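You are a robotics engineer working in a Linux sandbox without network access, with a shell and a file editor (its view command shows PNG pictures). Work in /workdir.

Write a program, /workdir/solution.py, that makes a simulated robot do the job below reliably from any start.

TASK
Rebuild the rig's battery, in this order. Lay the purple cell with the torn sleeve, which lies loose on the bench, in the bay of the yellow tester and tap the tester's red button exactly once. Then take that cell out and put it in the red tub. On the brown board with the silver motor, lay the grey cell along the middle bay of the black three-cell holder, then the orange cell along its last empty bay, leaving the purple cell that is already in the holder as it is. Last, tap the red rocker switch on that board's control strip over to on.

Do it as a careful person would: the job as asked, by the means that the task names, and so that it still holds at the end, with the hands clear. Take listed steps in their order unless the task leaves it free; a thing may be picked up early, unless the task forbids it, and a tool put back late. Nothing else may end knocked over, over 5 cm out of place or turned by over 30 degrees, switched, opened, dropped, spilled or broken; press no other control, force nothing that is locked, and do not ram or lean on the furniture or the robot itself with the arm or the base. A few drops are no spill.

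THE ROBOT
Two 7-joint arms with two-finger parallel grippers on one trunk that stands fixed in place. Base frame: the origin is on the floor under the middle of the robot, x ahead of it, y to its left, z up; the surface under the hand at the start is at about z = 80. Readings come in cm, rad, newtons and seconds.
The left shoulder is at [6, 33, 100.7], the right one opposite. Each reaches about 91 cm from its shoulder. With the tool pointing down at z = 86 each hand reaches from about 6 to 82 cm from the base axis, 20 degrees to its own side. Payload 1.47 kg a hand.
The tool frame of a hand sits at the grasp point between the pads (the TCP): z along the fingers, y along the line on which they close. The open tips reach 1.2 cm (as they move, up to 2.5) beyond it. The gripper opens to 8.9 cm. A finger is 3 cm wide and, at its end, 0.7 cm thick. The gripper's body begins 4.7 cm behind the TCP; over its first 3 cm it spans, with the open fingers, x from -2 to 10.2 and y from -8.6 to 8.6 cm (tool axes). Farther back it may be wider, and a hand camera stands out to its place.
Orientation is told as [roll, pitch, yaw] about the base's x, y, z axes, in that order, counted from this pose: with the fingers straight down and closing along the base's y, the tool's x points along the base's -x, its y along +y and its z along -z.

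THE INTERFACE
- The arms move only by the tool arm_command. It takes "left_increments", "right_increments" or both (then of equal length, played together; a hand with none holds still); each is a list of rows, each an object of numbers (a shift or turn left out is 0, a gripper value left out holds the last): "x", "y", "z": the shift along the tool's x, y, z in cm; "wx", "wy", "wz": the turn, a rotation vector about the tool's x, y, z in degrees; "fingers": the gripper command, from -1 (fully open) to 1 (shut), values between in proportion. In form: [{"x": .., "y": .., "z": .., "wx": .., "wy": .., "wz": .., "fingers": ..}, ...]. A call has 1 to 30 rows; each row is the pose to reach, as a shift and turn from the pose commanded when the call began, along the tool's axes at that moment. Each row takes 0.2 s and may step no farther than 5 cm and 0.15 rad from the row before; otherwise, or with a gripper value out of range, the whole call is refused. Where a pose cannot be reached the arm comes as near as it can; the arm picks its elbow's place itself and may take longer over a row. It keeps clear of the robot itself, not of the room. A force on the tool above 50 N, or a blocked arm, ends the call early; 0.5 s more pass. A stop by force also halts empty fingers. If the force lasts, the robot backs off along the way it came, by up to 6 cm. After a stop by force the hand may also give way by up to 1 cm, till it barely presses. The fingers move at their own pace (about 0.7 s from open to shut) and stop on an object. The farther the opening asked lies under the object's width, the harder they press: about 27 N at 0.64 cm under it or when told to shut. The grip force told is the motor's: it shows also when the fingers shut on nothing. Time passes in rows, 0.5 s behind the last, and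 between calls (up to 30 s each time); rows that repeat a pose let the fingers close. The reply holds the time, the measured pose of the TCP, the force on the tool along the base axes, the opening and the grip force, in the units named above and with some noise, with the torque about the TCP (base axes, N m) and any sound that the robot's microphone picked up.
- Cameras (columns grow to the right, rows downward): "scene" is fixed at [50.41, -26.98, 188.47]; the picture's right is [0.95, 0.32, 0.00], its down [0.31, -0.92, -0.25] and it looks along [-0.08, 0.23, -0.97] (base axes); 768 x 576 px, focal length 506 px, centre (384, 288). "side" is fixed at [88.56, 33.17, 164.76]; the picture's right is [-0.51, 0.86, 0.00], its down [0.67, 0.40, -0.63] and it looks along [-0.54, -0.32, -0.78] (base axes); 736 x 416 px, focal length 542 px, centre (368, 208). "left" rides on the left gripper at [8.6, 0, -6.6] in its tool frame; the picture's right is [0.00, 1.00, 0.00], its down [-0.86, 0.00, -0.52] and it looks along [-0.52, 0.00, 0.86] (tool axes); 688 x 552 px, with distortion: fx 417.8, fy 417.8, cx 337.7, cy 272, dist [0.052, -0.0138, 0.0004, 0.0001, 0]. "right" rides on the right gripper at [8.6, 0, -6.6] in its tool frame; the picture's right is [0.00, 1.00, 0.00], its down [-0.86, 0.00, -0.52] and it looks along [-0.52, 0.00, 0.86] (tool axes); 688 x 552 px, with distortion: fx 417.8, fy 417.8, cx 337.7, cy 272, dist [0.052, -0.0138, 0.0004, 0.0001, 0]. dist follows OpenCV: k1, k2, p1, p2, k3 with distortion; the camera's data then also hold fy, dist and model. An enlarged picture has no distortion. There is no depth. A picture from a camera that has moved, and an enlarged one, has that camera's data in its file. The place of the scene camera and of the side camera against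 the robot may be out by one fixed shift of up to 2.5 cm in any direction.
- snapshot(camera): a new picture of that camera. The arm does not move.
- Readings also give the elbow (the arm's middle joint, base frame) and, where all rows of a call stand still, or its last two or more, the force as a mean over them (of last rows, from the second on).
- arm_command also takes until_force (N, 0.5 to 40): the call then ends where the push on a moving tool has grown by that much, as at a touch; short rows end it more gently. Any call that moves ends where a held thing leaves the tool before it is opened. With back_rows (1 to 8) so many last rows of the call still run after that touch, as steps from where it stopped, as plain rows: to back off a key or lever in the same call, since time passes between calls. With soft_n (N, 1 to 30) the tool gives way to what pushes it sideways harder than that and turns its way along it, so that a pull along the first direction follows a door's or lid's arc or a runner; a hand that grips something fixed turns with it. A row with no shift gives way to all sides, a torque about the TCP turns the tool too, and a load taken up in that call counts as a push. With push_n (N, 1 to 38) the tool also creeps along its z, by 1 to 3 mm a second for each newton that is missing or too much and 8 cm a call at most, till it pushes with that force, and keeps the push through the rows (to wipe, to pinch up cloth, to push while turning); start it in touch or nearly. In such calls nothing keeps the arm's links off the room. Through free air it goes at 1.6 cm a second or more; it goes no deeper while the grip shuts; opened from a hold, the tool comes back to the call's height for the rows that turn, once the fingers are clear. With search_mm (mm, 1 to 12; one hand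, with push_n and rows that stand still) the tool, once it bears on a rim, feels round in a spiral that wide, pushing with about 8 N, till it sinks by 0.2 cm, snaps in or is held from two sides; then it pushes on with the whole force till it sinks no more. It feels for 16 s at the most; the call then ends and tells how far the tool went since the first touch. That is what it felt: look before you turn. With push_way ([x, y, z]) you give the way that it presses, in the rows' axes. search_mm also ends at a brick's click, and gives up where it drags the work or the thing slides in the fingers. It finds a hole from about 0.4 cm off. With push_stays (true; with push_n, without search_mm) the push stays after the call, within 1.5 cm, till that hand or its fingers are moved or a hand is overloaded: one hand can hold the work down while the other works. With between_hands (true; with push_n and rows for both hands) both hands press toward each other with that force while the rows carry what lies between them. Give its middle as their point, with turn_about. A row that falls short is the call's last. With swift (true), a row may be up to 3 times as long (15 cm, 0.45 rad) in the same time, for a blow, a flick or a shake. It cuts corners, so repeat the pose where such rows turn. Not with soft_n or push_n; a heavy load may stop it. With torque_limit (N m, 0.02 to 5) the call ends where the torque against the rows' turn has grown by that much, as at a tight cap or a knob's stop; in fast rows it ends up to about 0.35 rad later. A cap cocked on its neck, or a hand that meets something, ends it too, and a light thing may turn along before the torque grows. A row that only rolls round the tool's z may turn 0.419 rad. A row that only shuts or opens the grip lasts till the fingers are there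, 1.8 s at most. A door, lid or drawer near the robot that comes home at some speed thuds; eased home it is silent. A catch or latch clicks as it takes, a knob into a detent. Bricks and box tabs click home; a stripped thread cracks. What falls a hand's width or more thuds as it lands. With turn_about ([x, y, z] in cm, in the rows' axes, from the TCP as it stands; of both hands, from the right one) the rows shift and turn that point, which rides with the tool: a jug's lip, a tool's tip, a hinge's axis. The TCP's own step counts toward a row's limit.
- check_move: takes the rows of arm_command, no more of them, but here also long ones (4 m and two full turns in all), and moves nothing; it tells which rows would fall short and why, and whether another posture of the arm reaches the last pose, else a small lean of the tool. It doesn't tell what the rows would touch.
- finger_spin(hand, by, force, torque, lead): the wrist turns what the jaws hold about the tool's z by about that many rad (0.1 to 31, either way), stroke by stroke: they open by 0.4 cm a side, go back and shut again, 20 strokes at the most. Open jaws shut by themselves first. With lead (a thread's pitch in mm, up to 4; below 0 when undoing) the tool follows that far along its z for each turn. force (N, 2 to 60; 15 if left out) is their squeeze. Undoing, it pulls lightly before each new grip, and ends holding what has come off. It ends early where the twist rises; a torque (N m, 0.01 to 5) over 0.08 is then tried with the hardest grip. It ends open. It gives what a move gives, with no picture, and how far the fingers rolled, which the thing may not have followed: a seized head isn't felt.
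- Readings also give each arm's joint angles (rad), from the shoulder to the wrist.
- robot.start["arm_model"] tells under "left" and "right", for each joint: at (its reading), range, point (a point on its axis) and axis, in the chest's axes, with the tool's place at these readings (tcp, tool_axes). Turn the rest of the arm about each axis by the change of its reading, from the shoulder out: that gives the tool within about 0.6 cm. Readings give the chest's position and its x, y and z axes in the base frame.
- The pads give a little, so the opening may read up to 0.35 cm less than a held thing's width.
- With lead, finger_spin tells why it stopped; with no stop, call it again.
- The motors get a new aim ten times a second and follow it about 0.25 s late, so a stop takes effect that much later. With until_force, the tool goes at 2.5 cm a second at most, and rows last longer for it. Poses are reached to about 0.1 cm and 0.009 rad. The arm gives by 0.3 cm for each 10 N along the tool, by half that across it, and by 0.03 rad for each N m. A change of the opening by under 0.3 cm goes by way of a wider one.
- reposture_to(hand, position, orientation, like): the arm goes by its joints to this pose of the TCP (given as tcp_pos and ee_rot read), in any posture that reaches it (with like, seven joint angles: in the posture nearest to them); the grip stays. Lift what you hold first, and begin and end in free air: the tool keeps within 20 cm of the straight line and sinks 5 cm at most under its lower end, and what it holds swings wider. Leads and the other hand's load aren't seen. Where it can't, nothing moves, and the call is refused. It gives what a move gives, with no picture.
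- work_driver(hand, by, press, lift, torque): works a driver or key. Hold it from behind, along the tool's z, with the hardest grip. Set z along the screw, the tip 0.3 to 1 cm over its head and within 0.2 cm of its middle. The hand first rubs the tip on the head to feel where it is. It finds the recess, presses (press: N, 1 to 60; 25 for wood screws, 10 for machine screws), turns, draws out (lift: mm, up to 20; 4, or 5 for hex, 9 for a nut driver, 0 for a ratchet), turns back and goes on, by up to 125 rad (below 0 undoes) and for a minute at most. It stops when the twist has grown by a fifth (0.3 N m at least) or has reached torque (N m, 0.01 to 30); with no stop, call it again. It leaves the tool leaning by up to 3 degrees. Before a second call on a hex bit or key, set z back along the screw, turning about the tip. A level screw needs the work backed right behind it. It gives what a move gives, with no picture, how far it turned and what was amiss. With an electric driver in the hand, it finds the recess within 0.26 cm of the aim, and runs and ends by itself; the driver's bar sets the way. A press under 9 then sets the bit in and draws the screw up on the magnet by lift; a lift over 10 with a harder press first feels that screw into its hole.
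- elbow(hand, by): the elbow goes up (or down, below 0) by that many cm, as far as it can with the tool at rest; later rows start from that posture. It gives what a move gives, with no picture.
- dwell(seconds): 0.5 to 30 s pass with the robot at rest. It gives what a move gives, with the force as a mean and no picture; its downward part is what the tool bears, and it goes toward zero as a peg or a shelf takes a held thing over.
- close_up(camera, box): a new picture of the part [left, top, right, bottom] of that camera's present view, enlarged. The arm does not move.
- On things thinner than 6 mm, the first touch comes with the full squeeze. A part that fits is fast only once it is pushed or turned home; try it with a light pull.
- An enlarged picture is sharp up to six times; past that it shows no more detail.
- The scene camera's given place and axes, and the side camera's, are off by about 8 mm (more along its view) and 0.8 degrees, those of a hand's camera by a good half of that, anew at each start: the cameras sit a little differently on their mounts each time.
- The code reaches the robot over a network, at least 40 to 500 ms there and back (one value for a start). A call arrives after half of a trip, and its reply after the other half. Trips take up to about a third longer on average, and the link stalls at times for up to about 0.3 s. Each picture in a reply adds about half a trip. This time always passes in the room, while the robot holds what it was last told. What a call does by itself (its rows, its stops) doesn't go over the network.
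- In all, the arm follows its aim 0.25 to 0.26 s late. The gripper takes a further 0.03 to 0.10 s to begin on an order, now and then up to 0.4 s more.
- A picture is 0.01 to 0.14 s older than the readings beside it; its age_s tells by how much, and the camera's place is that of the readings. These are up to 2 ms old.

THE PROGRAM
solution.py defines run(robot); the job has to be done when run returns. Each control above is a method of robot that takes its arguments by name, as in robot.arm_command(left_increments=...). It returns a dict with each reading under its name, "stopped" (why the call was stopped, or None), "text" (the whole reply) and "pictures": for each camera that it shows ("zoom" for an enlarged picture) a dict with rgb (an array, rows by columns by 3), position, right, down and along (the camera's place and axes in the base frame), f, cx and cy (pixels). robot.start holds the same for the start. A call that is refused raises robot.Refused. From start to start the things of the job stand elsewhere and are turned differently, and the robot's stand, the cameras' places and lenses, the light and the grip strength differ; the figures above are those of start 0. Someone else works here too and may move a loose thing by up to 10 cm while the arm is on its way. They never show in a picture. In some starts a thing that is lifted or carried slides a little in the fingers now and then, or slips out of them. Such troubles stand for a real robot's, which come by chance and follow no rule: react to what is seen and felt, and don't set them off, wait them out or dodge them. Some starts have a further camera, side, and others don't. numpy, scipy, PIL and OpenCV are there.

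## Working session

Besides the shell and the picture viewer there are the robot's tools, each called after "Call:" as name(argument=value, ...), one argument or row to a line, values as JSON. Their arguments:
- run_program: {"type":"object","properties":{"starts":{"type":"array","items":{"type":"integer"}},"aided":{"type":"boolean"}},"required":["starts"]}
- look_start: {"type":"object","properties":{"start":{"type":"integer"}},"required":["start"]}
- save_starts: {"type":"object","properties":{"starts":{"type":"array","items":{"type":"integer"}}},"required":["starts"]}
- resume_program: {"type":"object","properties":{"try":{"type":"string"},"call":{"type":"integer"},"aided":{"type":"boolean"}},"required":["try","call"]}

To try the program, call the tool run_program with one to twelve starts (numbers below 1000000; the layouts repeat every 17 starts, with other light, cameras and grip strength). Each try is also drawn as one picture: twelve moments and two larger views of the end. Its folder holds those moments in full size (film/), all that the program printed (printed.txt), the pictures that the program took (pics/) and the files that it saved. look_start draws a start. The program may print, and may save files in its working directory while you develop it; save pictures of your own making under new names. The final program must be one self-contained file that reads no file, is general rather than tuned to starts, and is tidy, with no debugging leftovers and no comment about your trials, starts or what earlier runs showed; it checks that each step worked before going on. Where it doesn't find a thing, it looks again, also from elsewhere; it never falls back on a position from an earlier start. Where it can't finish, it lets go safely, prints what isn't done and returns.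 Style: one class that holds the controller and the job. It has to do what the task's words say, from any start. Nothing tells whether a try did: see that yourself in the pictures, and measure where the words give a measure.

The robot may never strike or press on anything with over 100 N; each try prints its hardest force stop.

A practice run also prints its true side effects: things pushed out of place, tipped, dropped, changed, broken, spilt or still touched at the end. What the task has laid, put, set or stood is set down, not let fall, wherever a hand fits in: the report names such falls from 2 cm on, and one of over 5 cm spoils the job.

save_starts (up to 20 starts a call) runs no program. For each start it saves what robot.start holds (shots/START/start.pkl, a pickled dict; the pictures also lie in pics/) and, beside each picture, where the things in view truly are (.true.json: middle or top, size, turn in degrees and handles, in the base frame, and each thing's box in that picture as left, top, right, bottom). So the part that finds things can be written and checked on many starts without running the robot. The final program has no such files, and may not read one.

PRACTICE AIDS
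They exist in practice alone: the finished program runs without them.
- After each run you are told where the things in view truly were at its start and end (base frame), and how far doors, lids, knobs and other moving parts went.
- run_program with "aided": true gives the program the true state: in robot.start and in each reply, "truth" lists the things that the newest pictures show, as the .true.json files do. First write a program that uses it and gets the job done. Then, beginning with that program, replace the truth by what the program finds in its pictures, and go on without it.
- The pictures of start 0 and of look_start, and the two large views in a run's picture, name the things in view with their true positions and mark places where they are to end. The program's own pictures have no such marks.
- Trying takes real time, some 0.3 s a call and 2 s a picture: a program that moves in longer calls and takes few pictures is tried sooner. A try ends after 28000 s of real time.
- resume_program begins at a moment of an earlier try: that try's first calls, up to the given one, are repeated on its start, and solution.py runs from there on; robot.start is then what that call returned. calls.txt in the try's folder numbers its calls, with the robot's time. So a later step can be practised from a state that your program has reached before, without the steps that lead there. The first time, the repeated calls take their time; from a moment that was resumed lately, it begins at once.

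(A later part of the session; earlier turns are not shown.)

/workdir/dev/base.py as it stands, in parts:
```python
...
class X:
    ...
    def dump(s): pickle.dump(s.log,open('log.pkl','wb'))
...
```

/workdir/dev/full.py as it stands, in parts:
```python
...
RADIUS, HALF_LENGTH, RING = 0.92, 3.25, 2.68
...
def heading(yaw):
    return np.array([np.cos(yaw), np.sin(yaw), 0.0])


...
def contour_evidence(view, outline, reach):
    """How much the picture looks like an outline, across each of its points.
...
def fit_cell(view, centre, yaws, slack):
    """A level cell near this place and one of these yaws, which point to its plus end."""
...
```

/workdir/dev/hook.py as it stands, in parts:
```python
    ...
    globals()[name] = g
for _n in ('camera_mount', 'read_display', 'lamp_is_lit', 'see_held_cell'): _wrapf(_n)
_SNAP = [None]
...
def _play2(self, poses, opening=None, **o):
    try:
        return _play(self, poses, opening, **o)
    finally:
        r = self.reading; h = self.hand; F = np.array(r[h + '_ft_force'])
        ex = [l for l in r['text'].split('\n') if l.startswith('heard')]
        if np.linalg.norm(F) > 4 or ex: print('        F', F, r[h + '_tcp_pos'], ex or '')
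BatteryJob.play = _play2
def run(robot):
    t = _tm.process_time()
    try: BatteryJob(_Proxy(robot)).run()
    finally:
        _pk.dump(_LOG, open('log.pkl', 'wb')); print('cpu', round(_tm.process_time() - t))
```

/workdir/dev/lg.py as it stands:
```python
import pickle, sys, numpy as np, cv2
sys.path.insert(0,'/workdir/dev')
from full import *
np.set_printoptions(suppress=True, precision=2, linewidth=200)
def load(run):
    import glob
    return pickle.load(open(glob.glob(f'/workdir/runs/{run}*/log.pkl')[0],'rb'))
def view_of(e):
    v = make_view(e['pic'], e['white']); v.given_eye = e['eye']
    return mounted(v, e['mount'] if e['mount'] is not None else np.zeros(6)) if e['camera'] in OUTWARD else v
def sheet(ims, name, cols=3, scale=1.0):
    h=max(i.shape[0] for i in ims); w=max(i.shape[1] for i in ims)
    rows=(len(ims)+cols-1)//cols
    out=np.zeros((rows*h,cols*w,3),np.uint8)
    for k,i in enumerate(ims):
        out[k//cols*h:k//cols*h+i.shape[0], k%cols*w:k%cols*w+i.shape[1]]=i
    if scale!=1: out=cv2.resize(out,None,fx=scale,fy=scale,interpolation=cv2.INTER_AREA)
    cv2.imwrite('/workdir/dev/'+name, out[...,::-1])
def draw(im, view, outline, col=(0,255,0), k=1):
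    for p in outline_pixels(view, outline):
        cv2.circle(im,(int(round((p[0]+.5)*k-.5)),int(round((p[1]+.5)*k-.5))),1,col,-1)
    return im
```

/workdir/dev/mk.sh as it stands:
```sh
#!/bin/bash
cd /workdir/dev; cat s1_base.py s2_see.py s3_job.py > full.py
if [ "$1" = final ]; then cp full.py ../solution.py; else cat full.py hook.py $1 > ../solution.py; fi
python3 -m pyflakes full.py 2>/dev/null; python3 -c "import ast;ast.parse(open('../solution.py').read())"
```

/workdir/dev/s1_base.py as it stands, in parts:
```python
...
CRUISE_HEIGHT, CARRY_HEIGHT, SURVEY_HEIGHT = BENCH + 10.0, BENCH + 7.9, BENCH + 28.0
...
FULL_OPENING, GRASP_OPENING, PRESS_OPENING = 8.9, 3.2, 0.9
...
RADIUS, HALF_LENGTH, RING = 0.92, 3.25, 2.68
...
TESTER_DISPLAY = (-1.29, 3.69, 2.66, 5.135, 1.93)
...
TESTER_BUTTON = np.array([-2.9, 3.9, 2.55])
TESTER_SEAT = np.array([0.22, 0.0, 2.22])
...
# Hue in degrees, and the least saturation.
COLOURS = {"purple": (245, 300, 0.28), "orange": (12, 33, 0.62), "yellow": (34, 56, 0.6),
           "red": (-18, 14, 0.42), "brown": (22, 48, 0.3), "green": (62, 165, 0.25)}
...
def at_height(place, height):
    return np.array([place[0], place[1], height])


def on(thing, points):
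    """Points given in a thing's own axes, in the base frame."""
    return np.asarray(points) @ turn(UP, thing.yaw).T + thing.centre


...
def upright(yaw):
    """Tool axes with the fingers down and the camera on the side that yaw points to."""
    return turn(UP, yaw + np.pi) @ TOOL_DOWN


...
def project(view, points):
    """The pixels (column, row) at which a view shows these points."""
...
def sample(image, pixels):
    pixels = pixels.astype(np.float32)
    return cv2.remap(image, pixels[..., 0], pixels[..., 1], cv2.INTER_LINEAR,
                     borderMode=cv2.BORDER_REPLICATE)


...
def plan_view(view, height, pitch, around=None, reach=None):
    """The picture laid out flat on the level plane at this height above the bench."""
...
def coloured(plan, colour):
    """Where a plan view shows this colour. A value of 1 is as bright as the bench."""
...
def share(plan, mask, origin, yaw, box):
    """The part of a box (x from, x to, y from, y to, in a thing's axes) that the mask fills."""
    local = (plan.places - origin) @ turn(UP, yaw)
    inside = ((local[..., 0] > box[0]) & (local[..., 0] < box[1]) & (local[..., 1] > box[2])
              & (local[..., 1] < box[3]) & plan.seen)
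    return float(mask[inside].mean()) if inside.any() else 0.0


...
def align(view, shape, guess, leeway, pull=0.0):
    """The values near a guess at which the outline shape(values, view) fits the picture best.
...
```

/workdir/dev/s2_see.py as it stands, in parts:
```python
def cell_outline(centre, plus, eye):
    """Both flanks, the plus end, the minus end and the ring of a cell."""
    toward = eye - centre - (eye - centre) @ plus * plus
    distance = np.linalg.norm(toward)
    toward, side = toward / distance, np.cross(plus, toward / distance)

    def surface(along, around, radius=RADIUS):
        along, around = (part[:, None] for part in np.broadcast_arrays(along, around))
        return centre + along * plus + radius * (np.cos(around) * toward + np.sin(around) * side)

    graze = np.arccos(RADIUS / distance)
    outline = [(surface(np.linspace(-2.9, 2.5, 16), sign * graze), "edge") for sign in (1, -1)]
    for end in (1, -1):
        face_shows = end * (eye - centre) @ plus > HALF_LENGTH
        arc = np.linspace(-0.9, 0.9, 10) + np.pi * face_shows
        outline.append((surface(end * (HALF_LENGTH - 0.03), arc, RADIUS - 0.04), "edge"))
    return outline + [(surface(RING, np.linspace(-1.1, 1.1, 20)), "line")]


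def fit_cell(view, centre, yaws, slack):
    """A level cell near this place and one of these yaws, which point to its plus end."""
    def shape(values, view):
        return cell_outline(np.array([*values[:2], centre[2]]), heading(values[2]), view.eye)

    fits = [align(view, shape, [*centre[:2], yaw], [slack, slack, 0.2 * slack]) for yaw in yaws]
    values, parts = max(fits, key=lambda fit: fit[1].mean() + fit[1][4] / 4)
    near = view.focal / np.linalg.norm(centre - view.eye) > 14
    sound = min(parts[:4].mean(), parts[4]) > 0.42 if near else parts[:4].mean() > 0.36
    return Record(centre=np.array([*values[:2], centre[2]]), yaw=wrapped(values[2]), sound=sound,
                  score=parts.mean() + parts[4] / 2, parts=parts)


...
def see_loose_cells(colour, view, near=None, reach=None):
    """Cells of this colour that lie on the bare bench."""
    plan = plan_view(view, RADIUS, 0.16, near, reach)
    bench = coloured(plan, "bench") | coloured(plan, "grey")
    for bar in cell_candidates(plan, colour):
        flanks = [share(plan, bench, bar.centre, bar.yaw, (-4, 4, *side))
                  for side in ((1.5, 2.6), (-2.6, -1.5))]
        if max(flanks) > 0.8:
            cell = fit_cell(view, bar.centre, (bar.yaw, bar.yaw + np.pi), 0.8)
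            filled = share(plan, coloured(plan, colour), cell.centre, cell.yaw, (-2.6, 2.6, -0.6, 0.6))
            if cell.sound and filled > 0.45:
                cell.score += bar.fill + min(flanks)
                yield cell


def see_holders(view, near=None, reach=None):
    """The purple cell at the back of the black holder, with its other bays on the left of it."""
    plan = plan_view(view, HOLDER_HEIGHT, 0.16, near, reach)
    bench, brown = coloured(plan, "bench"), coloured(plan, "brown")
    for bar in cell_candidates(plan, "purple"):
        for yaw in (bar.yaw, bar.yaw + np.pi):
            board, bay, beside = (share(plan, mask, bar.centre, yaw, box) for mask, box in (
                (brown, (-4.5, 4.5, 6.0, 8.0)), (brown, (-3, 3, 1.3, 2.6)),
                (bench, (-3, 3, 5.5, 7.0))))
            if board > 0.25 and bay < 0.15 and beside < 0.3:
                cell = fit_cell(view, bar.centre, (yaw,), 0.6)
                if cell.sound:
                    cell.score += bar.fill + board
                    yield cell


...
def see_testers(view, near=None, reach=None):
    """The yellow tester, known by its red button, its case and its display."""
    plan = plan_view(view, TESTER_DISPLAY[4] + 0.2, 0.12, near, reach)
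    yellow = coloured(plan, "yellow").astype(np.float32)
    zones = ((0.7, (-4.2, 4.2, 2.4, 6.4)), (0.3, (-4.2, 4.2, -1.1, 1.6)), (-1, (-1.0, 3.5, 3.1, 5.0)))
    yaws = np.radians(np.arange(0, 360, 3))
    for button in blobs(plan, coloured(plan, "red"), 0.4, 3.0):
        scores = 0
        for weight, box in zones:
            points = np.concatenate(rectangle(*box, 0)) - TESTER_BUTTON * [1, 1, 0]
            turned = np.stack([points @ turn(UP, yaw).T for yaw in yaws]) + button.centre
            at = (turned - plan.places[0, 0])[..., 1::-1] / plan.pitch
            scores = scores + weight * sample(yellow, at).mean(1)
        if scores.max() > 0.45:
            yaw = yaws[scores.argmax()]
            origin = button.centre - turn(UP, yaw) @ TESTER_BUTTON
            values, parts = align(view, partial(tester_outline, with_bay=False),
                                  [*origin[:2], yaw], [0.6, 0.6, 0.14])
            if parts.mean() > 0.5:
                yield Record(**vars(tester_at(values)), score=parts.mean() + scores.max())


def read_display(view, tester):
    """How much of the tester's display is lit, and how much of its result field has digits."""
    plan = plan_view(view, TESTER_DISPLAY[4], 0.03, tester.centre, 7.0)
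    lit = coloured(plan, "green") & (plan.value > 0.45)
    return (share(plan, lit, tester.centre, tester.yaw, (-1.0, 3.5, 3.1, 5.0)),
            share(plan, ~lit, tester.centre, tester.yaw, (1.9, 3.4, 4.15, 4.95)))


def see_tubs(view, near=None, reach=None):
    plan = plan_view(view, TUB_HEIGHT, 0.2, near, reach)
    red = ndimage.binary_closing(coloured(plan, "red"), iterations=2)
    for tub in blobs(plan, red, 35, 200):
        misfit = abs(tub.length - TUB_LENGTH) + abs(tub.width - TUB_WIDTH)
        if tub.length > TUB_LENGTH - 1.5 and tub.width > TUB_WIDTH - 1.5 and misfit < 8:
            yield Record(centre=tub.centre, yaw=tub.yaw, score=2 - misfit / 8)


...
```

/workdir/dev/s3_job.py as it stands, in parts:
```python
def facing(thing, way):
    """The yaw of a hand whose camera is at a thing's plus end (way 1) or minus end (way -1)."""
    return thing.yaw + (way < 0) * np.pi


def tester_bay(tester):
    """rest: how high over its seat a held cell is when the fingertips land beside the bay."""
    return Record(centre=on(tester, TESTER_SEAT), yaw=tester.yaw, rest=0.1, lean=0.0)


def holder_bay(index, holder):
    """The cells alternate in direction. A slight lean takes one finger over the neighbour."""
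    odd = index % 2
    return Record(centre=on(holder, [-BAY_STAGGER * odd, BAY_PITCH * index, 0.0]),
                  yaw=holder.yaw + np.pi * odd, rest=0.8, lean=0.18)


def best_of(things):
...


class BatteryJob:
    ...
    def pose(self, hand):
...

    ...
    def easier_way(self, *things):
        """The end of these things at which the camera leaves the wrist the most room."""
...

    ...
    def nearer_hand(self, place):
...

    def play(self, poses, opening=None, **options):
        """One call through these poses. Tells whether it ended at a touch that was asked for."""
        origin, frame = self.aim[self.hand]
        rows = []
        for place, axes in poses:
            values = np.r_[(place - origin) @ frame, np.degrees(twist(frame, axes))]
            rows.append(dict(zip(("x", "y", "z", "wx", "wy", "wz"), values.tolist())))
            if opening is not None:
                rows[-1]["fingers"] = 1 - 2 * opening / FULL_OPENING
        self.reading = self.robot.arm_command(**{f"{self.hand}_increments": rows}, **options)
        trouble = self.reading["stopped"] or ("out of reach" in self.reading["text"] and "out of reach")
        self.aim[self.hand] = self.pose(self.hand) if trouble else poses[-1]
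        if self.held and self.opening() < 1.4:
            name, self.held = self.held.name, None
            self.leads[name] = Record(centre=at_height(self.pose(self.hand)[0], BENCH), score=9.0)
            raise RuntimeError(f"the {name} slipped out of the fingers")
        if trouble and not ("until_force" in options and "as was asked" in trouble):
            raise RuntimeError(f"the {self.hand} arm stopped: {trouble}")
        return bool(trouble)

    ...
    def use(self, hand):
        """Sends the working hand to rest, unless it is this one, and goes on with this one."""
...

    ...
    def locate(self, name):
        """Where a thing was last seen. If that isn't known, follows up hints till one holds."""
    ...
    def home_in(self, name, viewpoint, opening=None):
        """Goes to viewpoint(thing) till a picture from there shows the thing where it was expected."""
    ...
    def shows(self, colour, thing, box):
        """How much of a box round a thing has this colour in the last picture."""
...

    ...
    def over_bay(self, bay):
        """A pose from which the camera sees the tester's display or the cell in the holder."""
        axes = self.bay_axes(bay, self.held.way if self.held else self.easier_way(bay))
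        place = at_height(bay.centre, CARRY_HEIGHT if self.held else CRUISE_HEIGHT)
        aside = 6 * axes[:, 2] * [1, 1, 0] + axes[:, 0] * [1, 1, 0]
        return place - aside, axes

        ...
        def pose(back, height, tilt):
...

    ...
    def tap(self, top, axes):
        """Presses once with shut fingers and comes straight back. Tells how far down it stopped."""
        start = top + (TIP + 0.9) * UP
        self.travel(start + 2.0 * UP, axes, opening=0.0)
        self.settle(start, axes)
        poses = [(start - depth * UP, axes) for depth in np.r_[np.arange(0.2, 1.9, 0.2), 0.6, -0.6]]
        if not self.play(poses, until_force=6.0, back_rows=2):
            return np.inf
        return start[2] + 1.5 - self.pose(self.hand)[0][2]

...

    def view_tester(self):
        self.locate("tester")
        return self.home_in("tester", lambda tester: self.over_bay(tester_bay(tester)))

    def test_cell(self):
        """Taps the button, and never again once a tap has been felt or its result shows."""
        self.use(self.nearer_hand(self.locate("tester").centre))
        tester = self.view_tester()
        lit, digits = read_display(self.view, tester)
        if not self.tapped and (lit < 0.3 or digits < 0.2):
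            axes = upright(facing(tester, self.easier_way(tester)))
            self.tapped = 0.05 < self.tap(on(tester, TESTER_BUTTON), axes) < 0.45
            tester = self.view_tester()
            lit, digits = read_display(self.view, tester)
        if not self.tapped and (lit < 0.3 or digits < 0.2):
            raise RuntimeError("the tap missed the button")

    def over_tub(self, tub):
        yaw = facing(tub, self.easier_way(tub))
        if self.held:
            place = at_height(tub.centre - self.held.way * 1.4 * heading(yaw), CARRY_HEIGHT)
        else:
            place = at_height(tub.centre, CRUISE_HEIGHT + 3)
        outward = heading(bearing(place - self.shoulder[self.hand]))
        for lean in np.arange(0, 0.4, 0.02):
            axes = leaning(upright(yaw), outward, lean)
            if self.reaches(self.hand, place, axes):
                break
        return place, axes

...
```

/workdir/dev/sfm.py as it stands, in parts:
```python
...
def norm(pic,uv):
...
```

View /workdir/dev/v.png

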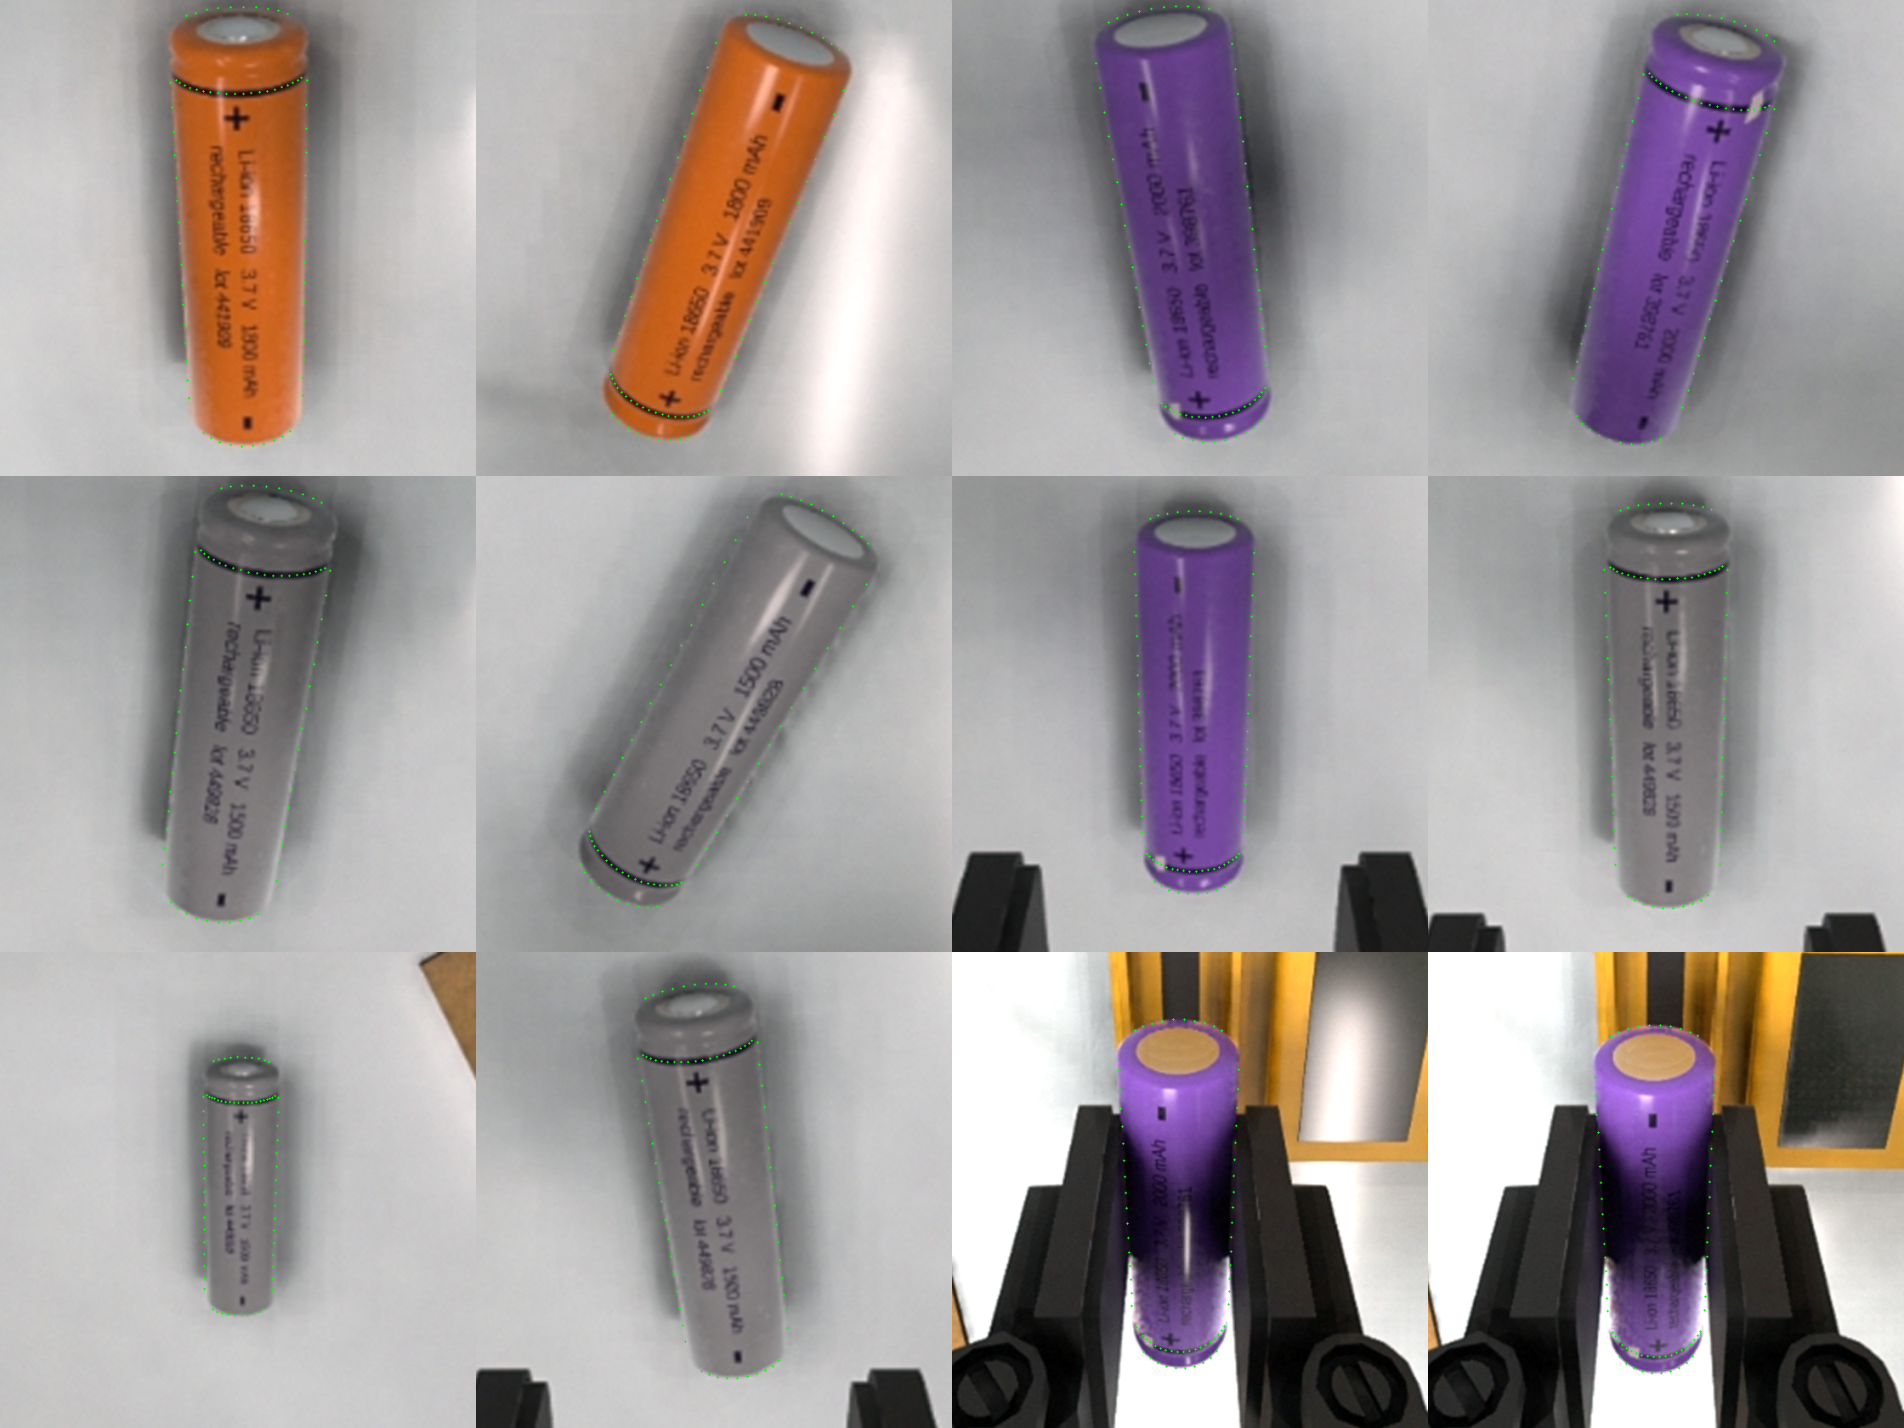

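```bash
cd /workdir/dev; cat > u4.py <<'E'
from lg import *
import full
np.set_printoptions(precision=3)
L=load('016_start0'); mL=np.r_[0.11,0.02,0.146,np.radians([0.04,0,0])]
L5=load('015')
items=[(L[i],nm) for i,nm in ((11,'orange lithium cell'),(12,'orange lithium cell'),(13,'lithium cell with the torn sleeve'),(14,'lithium cell with the torn sleeve'),(15,'grey lithium cell'),(16,'grey lithium cell'))]+[(L5[14],'lithium cell with the torn sleeve'),(L5[26],'grey lithium cell'),(L5[27],'grey lithium cell'),(L5[30],'grey lithium cell')]
F=[]
for e,nm in items:
    e['mount']=mL; v=view_of(e); t=e['truth'][nm]
    c=np.array(t['centre']); c[2]=80.92; yaw=np.radians(t['yaw'])
    F.append((v,fit_cell(v,c,(yaw,yaw+np.pi),0.8)))
def arc(v,f,end,al,r):
    centre,plus,eye=f.centre,heading(f.yaw),v.eye
    toward = eye - centre - (eye - centre) @ plus * plus
    d=np.linalg.norm(toward); toward/=d; side=np.cross(plus,toward)
    if end==0:
        g=np.arccos(r/d); return [(centre+np.linspace(-2.9,2.5,16)[:,None]*plus+r*(np.cos(g)*toward+s*np.sin(g)*side),'edge') for s in (1,-1)]
    a=(np.linspace(-.9,.9,10)+np.pi*(end*(eye-centre)@plus>HALF_LENGTH))[:,None]
    return [(centre+end*al*plus+r*(np.cos(a)*toward+np.sin(a)*side),'edge')]
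def ev(v,o):
    _,_,e,off=contour_evidence(v,o,6); return e[:,len(off)//2].mean()
print([(round(r,2),round(np.mean([ev(v,arc(v,f,0,0,r)) for v,f in F]),2)) for r in np.arange(.82,.97,.02)])
for end in (1,-1):
    for r in np.arange(.7,.93,.04):
        print(end,round(r,2),np.array([np.mean([ev(v,arc(v,f,end,al,r)) for v,f in F]) for al in np.arange(3.05,3.31,.04)]))
E
python3 u4.py
```

```text
[(np.float64(0.82), np.float32(0.38)), (np.float64(0.84), np.float32(0.4)), (np.float64(0.86), np.float32(0.37)), (np.float64(0.88), np.float32(0.34)), (np.float64(0.9), np.float32(0.38)), (np.float64(0.92), np.float32(0.39)), (np.float64(0.94), np.float32(0.36)), (np.float64(0.96), np.float32(0.29))]
1 0.7 [0.422 0.446 0.418 0.261 0.355 0.385 0.393]
1 0.74 [0.404 0.421 0.38  0.249 0.416 0.43  0.424]
1 0.78 [0.392 0.401 0.33  0.375 0.48  0.464 0.421]
1 0.82 [0.375 0.4   0.339 0.483 0.501 0.449 0.397]
1 0.86 [0.416 0.425 0.41  0.536 0.485 0.398 0.335]
1 0.9 [0.462 0.442 0.505 0.527 0.433 0.321 0.262]
-1 0.7 [0.228 0.243 0.283 0.328 0.282 0.379 0.498]
-1 0.74 [0.224 0.25  0.306 0.347 0.285 0.502 0.54 ]
-1 0.78 [0.222 0.272 0.346 0.377 0.429 0.565 0.535]
-1 0.82 [0.236 0.319 0.401 0.431 0.548 0.57  0.487]
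-1 0.86 [0.284 0.385 0.477 0.475 0.58  0.52  0.397]
-1 0.9 [0.353 0.476 0.526 0.53  0.545 0.418 0.284]
```

```bash
cd /workdir/dev; python3 - <<'E'
s=open('s2_see.py').read()
s=s.replace("surface(end * (HALF_LENGTH - 0.03), arc, RADIUS - 0.04)","surface(end * (HALF_LENGTH - 0.06), arc, RADIUS - 0.06)")
s=s.replace('''def fit_cell(view, centre, yaws, slack):
    """A level cell near this place and one of these yaws, which point to its plus end."""
''','''def fit_cell(view, centre, yaws, slack, close):
    """A level cell near this place and one of these yaws, which point to its plus end.

    A close view has to show the ring; from afar the outline must do.
    """
''')
s=s.replace('''    near = view.focal / np.linalg.norm(centre - view.eye) > 14
    sound = min(parts[:4].mean(), parts[4]) > 0.42 if near else parts[:4].mean() > 0.36
''','''    sound = min(parts[:4].mean() + 0.17, parts[4]) > 0.45 if close else parts[:4].mean() > 0.36
''')
s=s.replace("(bar.yaw, bar.yaw + np.pi), 0.8)","(bar.yaw, bar.yaw + np.pi), 0.8, near is not None)")
s=s.replace("fit_cell(view, bar.centre, (yaw,), 0.6)","fit_cell(view, bar.centre, (yaw,), 0.6, near is not None)")
s=s.replace('''            values, parts = align(view, partial(tester_outline, with_bay=False),
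                                  [*origin[:2], yaw], [0.6, 0.6, 0.14])
            if parts.mean() > 0.5:
''','''            display = partial(tester_outline, with_bay=False)
            values, _ = align(view, display, [*origin[:2], yaw], [0.6, 0.6, 0.14])
            _, parts = align(view, display, [*values, 0.0], [0.4, 0.4, 0.04, 1.2])
            if parts.mean() > 0.5:
''')
open('s2_see.py','w').write(s)
s=open('s1_base.py').read()
s=s.replace('"yellow": (34, 56, 0.6)','"yellow": (33, 56, 0.55)')
open('s1_base.py','w').write(s)
s=open('s3_job.py').read()
s=s.replace('''        self.aim[self.hand] = self.pose(self.hand) if trouble else poses[-1]
''','''        self.aim[self.hand] = self.pose(self.hand) if trouble or "back_rows" in options else poses[-1]
''')
s=s.replace('''        if not self.play(poses, until_force=6.0, back_rows=2):
            return np.inf
''','''        self.play(poses, until_force=6.0, back_rows=2)
''')
open('s3_job.py','w').write(s)
s=open('hook.py').read()
s=s.replace('''        if np.linalg.norm(F) > 4''','''        if 'back_rows' in o: print(r['stopped'], '|', r['text'][:300].replace('\\n', ' / '))
        if np.linalg.norm(F) > 4''')
open('hook.py','w').write(s)
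E
./mk.sh; python3 - <<'E'
import sys; sys.path.insert(0,'/workdir/dev')
from lg import *
L=load('015'); mR=np.r_[-0.04,0.435,0.49,np.radians([-.05,0.04,-.09])]
ims=[]
for i in (18,19,21):
    e=L[i]; e['mount']=mR; v=view_of(e); t=best_of(see_testers(v,e['known']['tester'][0],12.))
    print(t, read_display(v,t))
    x,y=np.meshgrid(np.arange(-1.6,4,.01),np.arange(5.4,2.4,-.01))
    ims.append(np.clip(sample(v.rgb,project(v,on(t,np.dstack([x,y,x*0+1.93]))))*200,0,255).astype(np.uint8))
sheet(ims,'v.png',3)
E
```

```text
namespace(centre=array([ 47.95, -16.81,  80.  ]), yaw=np.float64(1.5884364492350667), score=np.float64(1.6364780100328582)) (0.8368742111905764, 0.0344311377245509)
namespace(centre=array([ 47.93, -16.84,  80.  ]), yaw=np.float64(1.5784364492350667), score=np.float64(1.521124473639897)) (0.8386248948696383, 0.16148148148148148)
namespace(centre=array([ 47.95, -16.82,  80.  ]), yaw=np.float64(1.5884364492350667), score=np.float64(1.48405072838068)) (0.851177955405974, 0.1504491017964072)
```

View /workdir/dev/v.png

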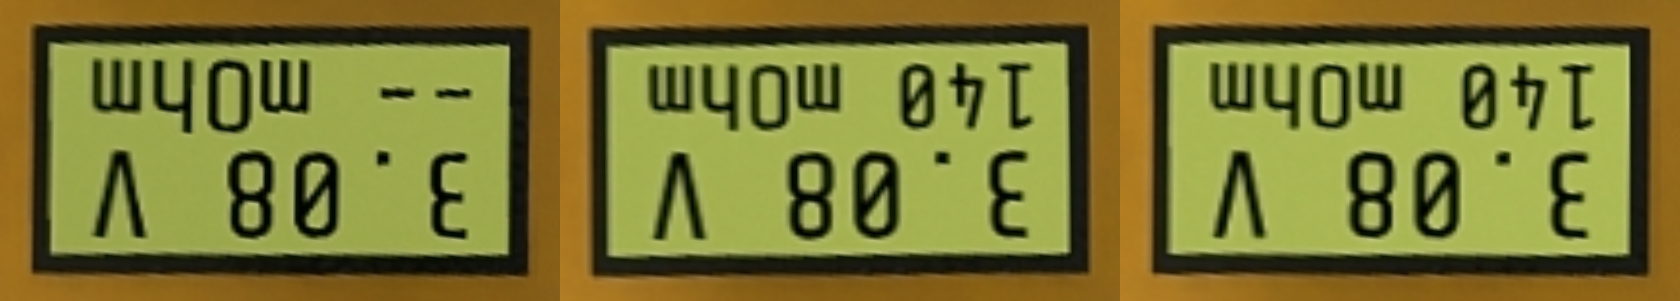

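```bash
cd /workdir/dev; python3 - <<'E'
s=open('s2_see.py').read()
a=s.index('def read_display'); b=s.index('def see_tubs')
s=s[:a]+'''def shows_result(view, tester):
    """Whether the tester's display is lit and has digits, not dashes, in its result field."""
    plan = plan_view(view, TESTER_DISPLAY[4], 0.03, tester.centre, 7.0)
    lit = coloured(plan, "green")
    if share(plan, lit, tester.centre, tester.yaw, (-1.0, 3.4, 3.0, 4.9)) < 0.6:
        return False
    ink = plan.value < 0.7 * np.median(plan.value[lit])
    return share(plan, ink, tester.centre, tester.yaw, (1.9, 3.1, 4.1, 4.27)) > 0.1


'''+s[b:]
open('s2_see.py','w').write(s)
s=open('s3_job.py').read()
a=s.index('    def view_tester'); b=s.index('    def over_tub')
s=s[:a]+'''    def view_tester(self):
        self.locate("tester")
        return self.home_in("tester", lambda tester: self.over_bay(tester_bay(tester)), PRESS_OPENING)

    def test_cell(self):
        """Taps the button, and never again once a tap has been heard or felt, or its result shows."""
        self.use(self.nearer_hand(self.locate("tester").centre))
        tester = self.view_tester()
        if self.tapped or shows_result(self.view, tester):
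            return
        depth = self.tap(on(tester, TESTER_BUTTON), upright(facing(tester, self.easier_way(tester))))
        self.tapped = "click" in self.reading["text"] or 0.05 < depth < 0.35
        tester = self.view_tester()
        if not (shows_result(self.view, tester) or self.tapped):
            raise RuntimeError("the tap missed the button")

'''+s[b:]
open('s3_job.py','w').write(s)
s=open('hook.py').read()
s=s.replace("'read_display'","'shows_result'")
open('hook.py','w').write(s)
E
./mk.sh
```

```text
(no output)
```

Call:
run_program(
  starts=[0],
  aided=true,
)

```text
start 0: the program ran to its end; ended at 699 s after 356 calls; force stops 0; side effects: none; picture: runs/017_start0/film.png
truly, at the start (base frame, cm): lithium cell with the torn sleeve middle [40.2, 13.4, 80.9], turned -123.0 degrees; tester bay top [48.0, -16.8, 81.3], turned -90.0 degrees; test button middle [44.1, -19.9, 82.3], slid to -0.0 (shut 0.0, open 0.2); spent cell tub middle [35.8, -45.1, 82.0], turned -19.0 degrees; grey lithium cell middle [48.6, 22.0, 80.9], turned 59.0 degrees; centre holder bay top [69.6, -2.8, 80.4], turned -88.0 degrees; orange lithium cell middle [35.0, 30.4, 80.9], turned 76.0 degrees; front holder bay top [67.6, -2.4, 80.4], turned -88.0 degrees; load switch middle [58.8, 20.0, 82.4], turned to -12.0 degrees (shut -12.0, open 12.0); cell tester middle [45.4, -17.0, 81.5], turned -90.0 degrees; tester bay spring middle [48.0, -20.2, 82.2], slid to -0.16 (shut -0.2, open 0.1); charge switch middle [58.8, 15.5, 82.4], turned to -12.0 degrees (shut -12.0, open 12.0); speed dial middle [58.8, 10.5, 82.9], turned to 0.0 degrees (shut 0.0, open 240.0); fibreboard offcut middle [58.0, 35.0, 80.1], turned -20.0 degrees; fan test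 button middle [58.8, 4.8, 82.5], slid to -0.0 (shut 0.0, open 0.2); battery board middle [64.0, 8.5, 82.2], turned -90.0 degrees
truly, at the end (base frame, cm): lithium cell with the torn sleeve middle [35.9, -45.4, 81.1], turned -20.0 degrees; tester bay top [47.8, -16.9, 81.3], turned -90.0 degrees; test button middle [43.9, -20.0, 82.3], slid to -0.0 (shut 0.0, open 0.2); spent cell tub middle [35.8, -45.1, 82.0], turned -19.0 degrees; grey lithium cell middle [49.4, 21.6, 80.9], turned 61.0 degrees; centre holder bay top [69.6, -2.8, 80.4], turned -88.0 degrees; orange lithium cell middle [35.0, 30.4, 80.9], turned 76.0 degrees; front holder bay top [67.6, -2.4, 80.4], turned -88.0 degrees; load switch middle [58.8, 20.0, 82.4], turned to -12.0 degrees (shut -12.0, open 12.0); cap middle [41.5, -70.0, 92.9], turned -90.0 degrees; bottle of rinse water middle [41.5, -70.0, 86.8], turned -90.0 degrees; fibreboard offcut middle [58.0, 35.0, 80.1], turned -20.0 degrees; cell tester middle [45.3, -17.1, 81.5], turned -90.0 degrees; flux cleaning toothbrush middle [32.5, -75.0, 80.8], turned -82.0 degrees; fibreboard mounting pad middle [59.0, -26.5, 80.3], turned -98.0 degrees; wired circuit board middle [66.0, 50.0, 81.0], turned -84.0 degrees
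truly, parts that move: test button slides from 0 (shut) to 2 (open) mm: -0 at the start, -0 to -0 on the way, -0 at the end; load switch turns from -12 (shut) to 12 (open) degrees: -12 at the start, -12 to -12 on the way, -12 at the end; tester bay spring slides from -2 (shut) to 1 (open) mm: -1.6 at the start, -1.6 to 0.9 on the way, -1.6 at the end; charge switch turns from -12 (shut) to 12 (open) degrees: -12 at the start, -12 to -12 on the way, -12 at the end; speed dial turns from 0 (shut) to 240 (open) degrees: 0 at the start, 0 to 0 on the way, 0 at the end; fan test button slides from 0 (shut) to 2 (open) mm: -0 at the start, -0 to -0 on the way, -0 at the end; front holder bay spring slides from -2 (shut) to 1 (open) mm: -1.6 at the start, -1.6 to -1.6 on the way, -1.6 at the end; cooling fan rotor turns from 0 (shut) to 360 (open) degrees: -0 at the start, -0 to -0 on the way, -0 at the end
.8  0.76 0.82 0.66 0.75]}
[497s #65 l] home_in grey cell 3.20 -> {centre=[49.4  21.61 80.92] yaw=59.35 score=2.71 parts=[0.28 0.35 0.35 0.61 0.83]}
[502s #65 l] touch 3.20 3.00 -> 82.49
[520s #67 l] look_down_on holder -> {centre=[71.57 -2.18 81.4 ] yaw=92.59 score=2.82 parts=[0.79 0.71 0.83 0.65 0.79]}
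[525s #69 l] look_down_on holder -> {centre=[71.57 -2.18 81.4 ] yaw=92.95 score=2.85 parts=[0.8  0.71 0.8  0.68 0.8 ]}
[530s #71 l] look_down_on holder -> {centre=[71.55 -2.2  81.4 ] yaw=92.46 score=2.86 parts=[0.81 0.7  0.8  0.7  0.8 ]}
[535s #73 l] look_down_on holder -> {centre=[71.55 -2.2  81.4 ] yaw=92.95 score=2.85 parts=[0.8  0.69 0.83 0.68 0.79]}
Setback: lost sight of the holder
[546s #73 l] touch 2.92 3.00 -> 83.21
[563s #74 r] look_down_on holder -> {centre=[71.53 -2.23 81.4 ] yaw=91.96 score=2.80 parts=[0.81 0.76 0.85 0.69 0.77]}
[571s #75 l] home_in grey cell 3.20 -> {centre=[49.34 21.67 80.92] yaw=60.03 score=2.59 parts=[0.33 0.32 0.36 0.59 0.84]}
[575s #75 l] touch 3.20 3.00 -> 82.48
[592s #77 l] look_down_on holder -> {centre=[71.56 -2.17 81.4 ] yaw=92.75 score=2.82 parts=[0.8  0.7  0.81 0.66 0.79]}
[596s #79 l] look_down_on holder -> {centre=[71.54 -2.2  81.4 ] yaw=92.21 score=2.87 parts=[0.81 0.7  0.81 0.67 0.8 ]}
[601s #81 l] look_down_on holder -> {centre=[71.56 -2.2  81.4 ] yaw=92.70 score=2.83 parts=[0.81 0.69 0.79 0.7  0.79]}
[606s #83 l] look_down_on holder -> {centre=[71.54 -2.15 81.4 ] yaw=92.70 score=2.86 parts=[0.8  0.71 0.82 0.65 0.8 ]}
Setback: lost sight of the holder
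[618s #83 l] touch 2.92 3.00 -> 83.13
[635s #84 r] look_down_on holder -> {centre=[71.52 -2.23 81.4 ] yaw=92.67 score=2.79 parts=[0.8  0.75 0.84 0.66 0.76]}
[644s #85 l] home_in grey cell 3.20 -> {centre=[49.34 21.6  80.92] yaw=60.36 score=2.63 parts=[0.25 0.33 0.41 0.61 0.83]}
[649s #85 l] touch 3.20 3.00 -> 82.47
[665s #87 l] look_down_on holder -> {centre=[71.56 -2.19 81.4 ] yaw=92.46 score=2.83 parts=[0.81 0.7  0.79 0.73 0.78]}
[670s #89 l] look_down_on holder -> {centre=[71.56 -2.21 81.4 ] yaw=92.46 score=2.86 parts=[0.8  0.67 0.8  0.7  0.81]}
[675s #91 l] look_down_on holder -> {centre=[71.56 -2.17 81.4 ] yaw=92.46 score=2.85 parts=[0.8  0.69 0.83 0.65 0.79]}
[680s #93 l] look_down_on holder -> {centre=[71.58 -2.18 81.4 ] yaw=92.70 score=2.86 parts=[0.8  0.7  0.81 0.69 0.81]}
Setback: lost sight of the holder
[691s #93 l] touch 2.92 3.00 -> 83.20
Not done: lay the grey cell in the middle bay; lay the orange cell in the last bay; switch the rocker on
cpu 66
```

```bash
cd /workdir/dev; head -50 ../runs/017_start0/printed.txt | cut -c1-260; python3 - <<'E'
from lg import *
L=load('017')
print([(i,e['camera']) for i,e in enumerate(L[:32]) if e['held']])
idx=[i for i,e in enumerate(L) if e['held'] and e['held'][0]=='grey cell'][:2]
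sheet([L[i]['pic']['rgb'] for i in idx],'v.png',2)
E
```

```text
[14s #5 r] look_down_on tester -> {centre=[ 47.93 -17.54  80.  ] yaw=89.86 score=1.76}
[24s #6 l] home_in tester 8.90 -> {centre=[ 47.97 -16.87  80.  ] yaw=90.15 score=1.61}
[28s #7 l] home_in tester 8.90 -> {centre=[ 48.11 -16.9   80.  ] yaw=90.15 score=1.81}
[30s #8 l] home_in tester 8.90 -> {centre=[ 48.07 -16.9   80.  ] yaw=89.86 score=1.47}
[34s #9 l] home_in tester 8.90 -> {centre=[ 48.05 -17.04  80.  ] yaw=90.00 score=1.67}
      camera_mount (array([0.06, 0.06, 0.08]), array([ 0.07,  0.14, -0.19]), '{centre=[ 48.01 -16.97  80.  ] yaw=90.21}', 0.92)
[47s #10 r] home_in tester 8.90 -> {centre=[ 48.21 -17.48  80.  ] yaw=89.86 score=1.59}
[51s #11 r] home_in tester 8.90 -> {centre=[ 48.4  -16.79  80.  ] yaw=89.86 score=1.83}
[54s #12 r] home_in tester 8.90 -> {centre=[ 48.52 -16.77  80.  ] yaw=89.73 score=1.63}
[58s #13 r] home_in tester 8.90 -> {centre=[ 47.89 -16.42  80.  ] yaw=89.98 score=1.63}
      camera_mount (array([-0.06,  0.46,  0.46]), array([-0.03,  0.08, -0.05]), '{centre=[ 47.98 -16.97  80.  ] yaw=89.92}', 0.93)
[74s #14 l] look_down_on purple cell -> {centre=[40.25 13.43 80.92] yaw=-122.62 score=2.90 parts=[0.38 0.65 0.71 0.49 0.66]}
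[78s #15 l] home_in purple cell 3.20 -> {centre=[40.2  13.47 80.92] yaw=-122.62 score=2.79 parts=[0.37 0.43 0.71 0.42 0.6 ]}
[82s #15 l] touch 3.20 3.00 -> 82.49
[93s #16 l] home_in tester -> {centre=[ 47.97 -16.93  80.  ] yaw=90.78 score=1.31}
      see_held_cell {centre=[-0.74  0.    2.24] pitch=-1.91 score=0.58 parts=[0.51 0.5  0.81 0.69 0.41]}
[93s #16 l] measure_grip  -> {centre=[-0.74  0.    2.24] pitch=-1.91 score=0.58 parts=[0.51 0.5  0.81 0.69 0.41]}
        F [-3.6  4.8 12.4] [48.08, -17.31, 84.59] 
[112s #16 l] touch 3.40 9.00 -> 85.41
[113s #16 l] press 0.00 -> 0.03
[128s #17 r] home_in tester 0.90 -> {centre=[ 48.01 -16.81  80.  ] yaw=91.15 score=1.49}
      shows_result False
None | time_s: 136.1 / left_tcp_pos: [34.04, 44.02, 108.04] / left_ee_rot: [-0.002, -0.002, -1.574] / left_ft_force: [0.1, 0.9, -0.8] / left_ft_torque: [-0.02, -0.01, 0.01] / left_finger_gap: 0.87 / left_grasp_force: 0.1 / left_joint angles: [-2.477, 0.848, 2.
        F [ 0.1 -0.1  0.3] [44.23, -19.78, 87.39] ['heard: click']
[136s #17 r] tap  -> 0.04
[138s #18 r] home_in tester 0.90 -> {centre=[ 47.98 -16.84  80.  ] yaw=91.15 score=1.56}
      shows_result True
[142s #19 r] look_down_on tub -> {centre=[ 35.79 -45.01  84.  ] yaw=160.71 score=1.99}
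[146s #20 r] home_in tester 0.90 -> {centre=[ 48.02 -16.8   80.  ] yaw=91.01 score=1.60}
[146s #20 r] shows purple -> 1.00
[152s #20 r] touch 2.20 3.00 -> 84.43
        F [-0.1  0.7  4.4] [48.06, -18.3, 84.6] 
        F [-7.  -1.2 18.9] [48.22, -19.12, 84.87] 
[165s #21 r] home_in tub -> {centre=[ 35.85 -45.07  84.  ] yaw=160.71 score=1.98}
[171s #21 r] touch 2.92 3.00 -> 83.57
[175s #22 r] home_in tub -> {centre=[ 35.83 -45.09  84.  ] yaw=160.82 score=1.99}
[175s #22 r] shows purple -> 0.10
[185s #23 r] look_down_on holder -> {centre=[71.53 -2.24 81.4 ] yaw=91.96 score=2.81 parts=[0.78 0.8  0.86 0.77 0.85]}
[199s #24 l] look_down_on grey cell -> {centre=[48.65 22.01 80.92] yaw=58.69 score=2.98 parts=[0.69 0.19 0.52 0.66 0.82]}
[202s #25 l] home_in grey cell 3.20 -> {centre=[48.57 22.   80.92] yaw=59.48 score=2.70 parts=[0.3  0.3  0.39 0.57 0.84]}
[206s #25 l] touch 3.20 3.00 -> 82.49
[223s #27 l] look_down_on holder -> {centre=[71.56 -2.22 81.4 ] yaw=91.61 score=2.82 parts=[0.79 0.69 0.8  0.71 0.8 ]}
[228s #29 l] look_down_on holder -> {centre=[71.54 -2.2  81.4 ] yaw=91.47 score=2.86 parts=[0.79 0.7  0.82 0.67 0.81]}
[232s #31 l] look_down_on holder -> {centre=[71.54 -2.2  81.4 ] yaw=91.96 score=2.84 parts=[0.8  0.68 0.81 0.7  0.8 ]}
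[237s #33 l] look_down_on holder -> {centre=[71.54 -2.2  81.4 ] yaw=91.96 score=2.80 parts=[0.79 0.69 0.8  0.68 0.8 ]}
Setback: lost sight of the holder
[248s #33 l] touch 2.92 3.00 -> 83.22
[267s #34 r] look_down_on holder -> {centre=[71.51 -2.23 81.4 ] yaw=92.59 score=2.83 parts=[0.82 0.76 0.86 0.53 0.82]}
[276s #35 l] home_in grey cell 3.20 -> {centre=[48.77 21.95 80.92] yaw=60.33 score=2.62 parts=[0.29 0.27 0.31 0.55 0.82]}
[280s #35 l] touch 3.20 3.00 -> 82.48
[(15, 'left'), (20, 'right'), (25, 'left'), (26, 'left'), (27, 'left'), (28, 'left'), (29, 'left'), (30, 'left'), (31, 'left')]
```

View /workdir/dev/v.png

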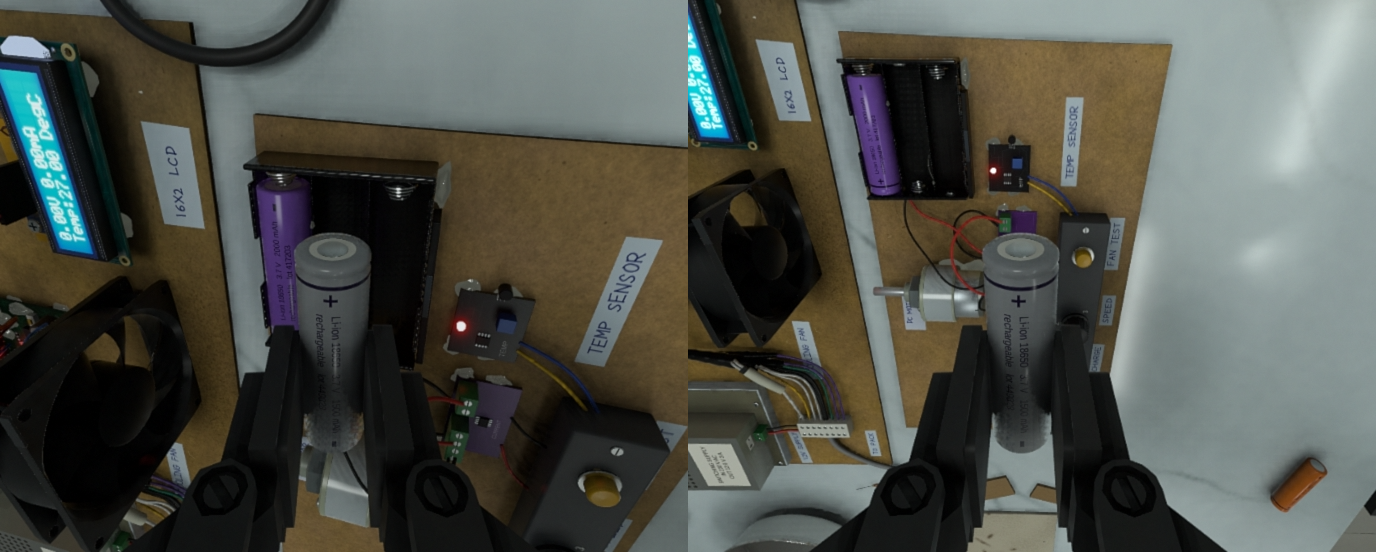

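```bash
cd /workdir/dev; python3 - <<'E'
s=open('s3_job.py').read()
s=s.replace('''    """rest: how high over its seat a held cell is when the fingertips land beside the bay."""
    return Record(centre=on(tester, TESTER_SEAT), yaw=tester.yaw, rest=0.1, lean=0.0)
''','''    """rest: how high over its seat a held cell is when the fingertips land beside the bay.

    stand: the place over which the hand leaves its camera a free view of the bay's landmark.
    """
    return Record(centre=on(tester, TESTER_SEAT), yaw=tester.yaw, rest=0.1, lean=0.0,
                  stand=on(tester, [0, -1.0, 0]))
''')
s=s.replace('''                  yaw=holder.yaw + np.pi * odd, rest=0.8, lean=0.18)''','''                  yaw=holder.yaw + np.pi * odd, rest=0.8, lean=0.18,
                  stand=on(holder, [-0.5, 4.8, 0]))''')
s=s.replace("place = at_height(bay.centre, CARRY_HEIGHT if self.held else CRUISE_HEIGHT)","place = at_height(bay.stand, CARRY_HEIGHT if self.held else CRUISE_HEIGHT)")
s=s.replace("or 0.05 < depth < 0.35","or -0.1 < depth < 0.3")
open('s3_job.py','w').write(s)
s=open('hook.py').read()
s=s.replace('''        if 'back_rows' in o: print(r['stopped'], '|', r['text'][:300].replace('\\n', ' / '))
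''','''        q = np.array(r[h + '_joint angles']); _Q.append((r['time_s'], h, q, np.array(r[h + '_tcp_pos']), np.array(r[h + '_elbow']), F, r['text'] if r['stopped'] or 'back_rows' in o else ''))
''').replace("_J = []","_Q = []").replace("print('cpu'","_pk.dump(_Q, open('q.pkl', 'wb')); print('cpu'")
open('hook.py','w').write(s)
E
./mk.sh
```

```text
(no output)
```

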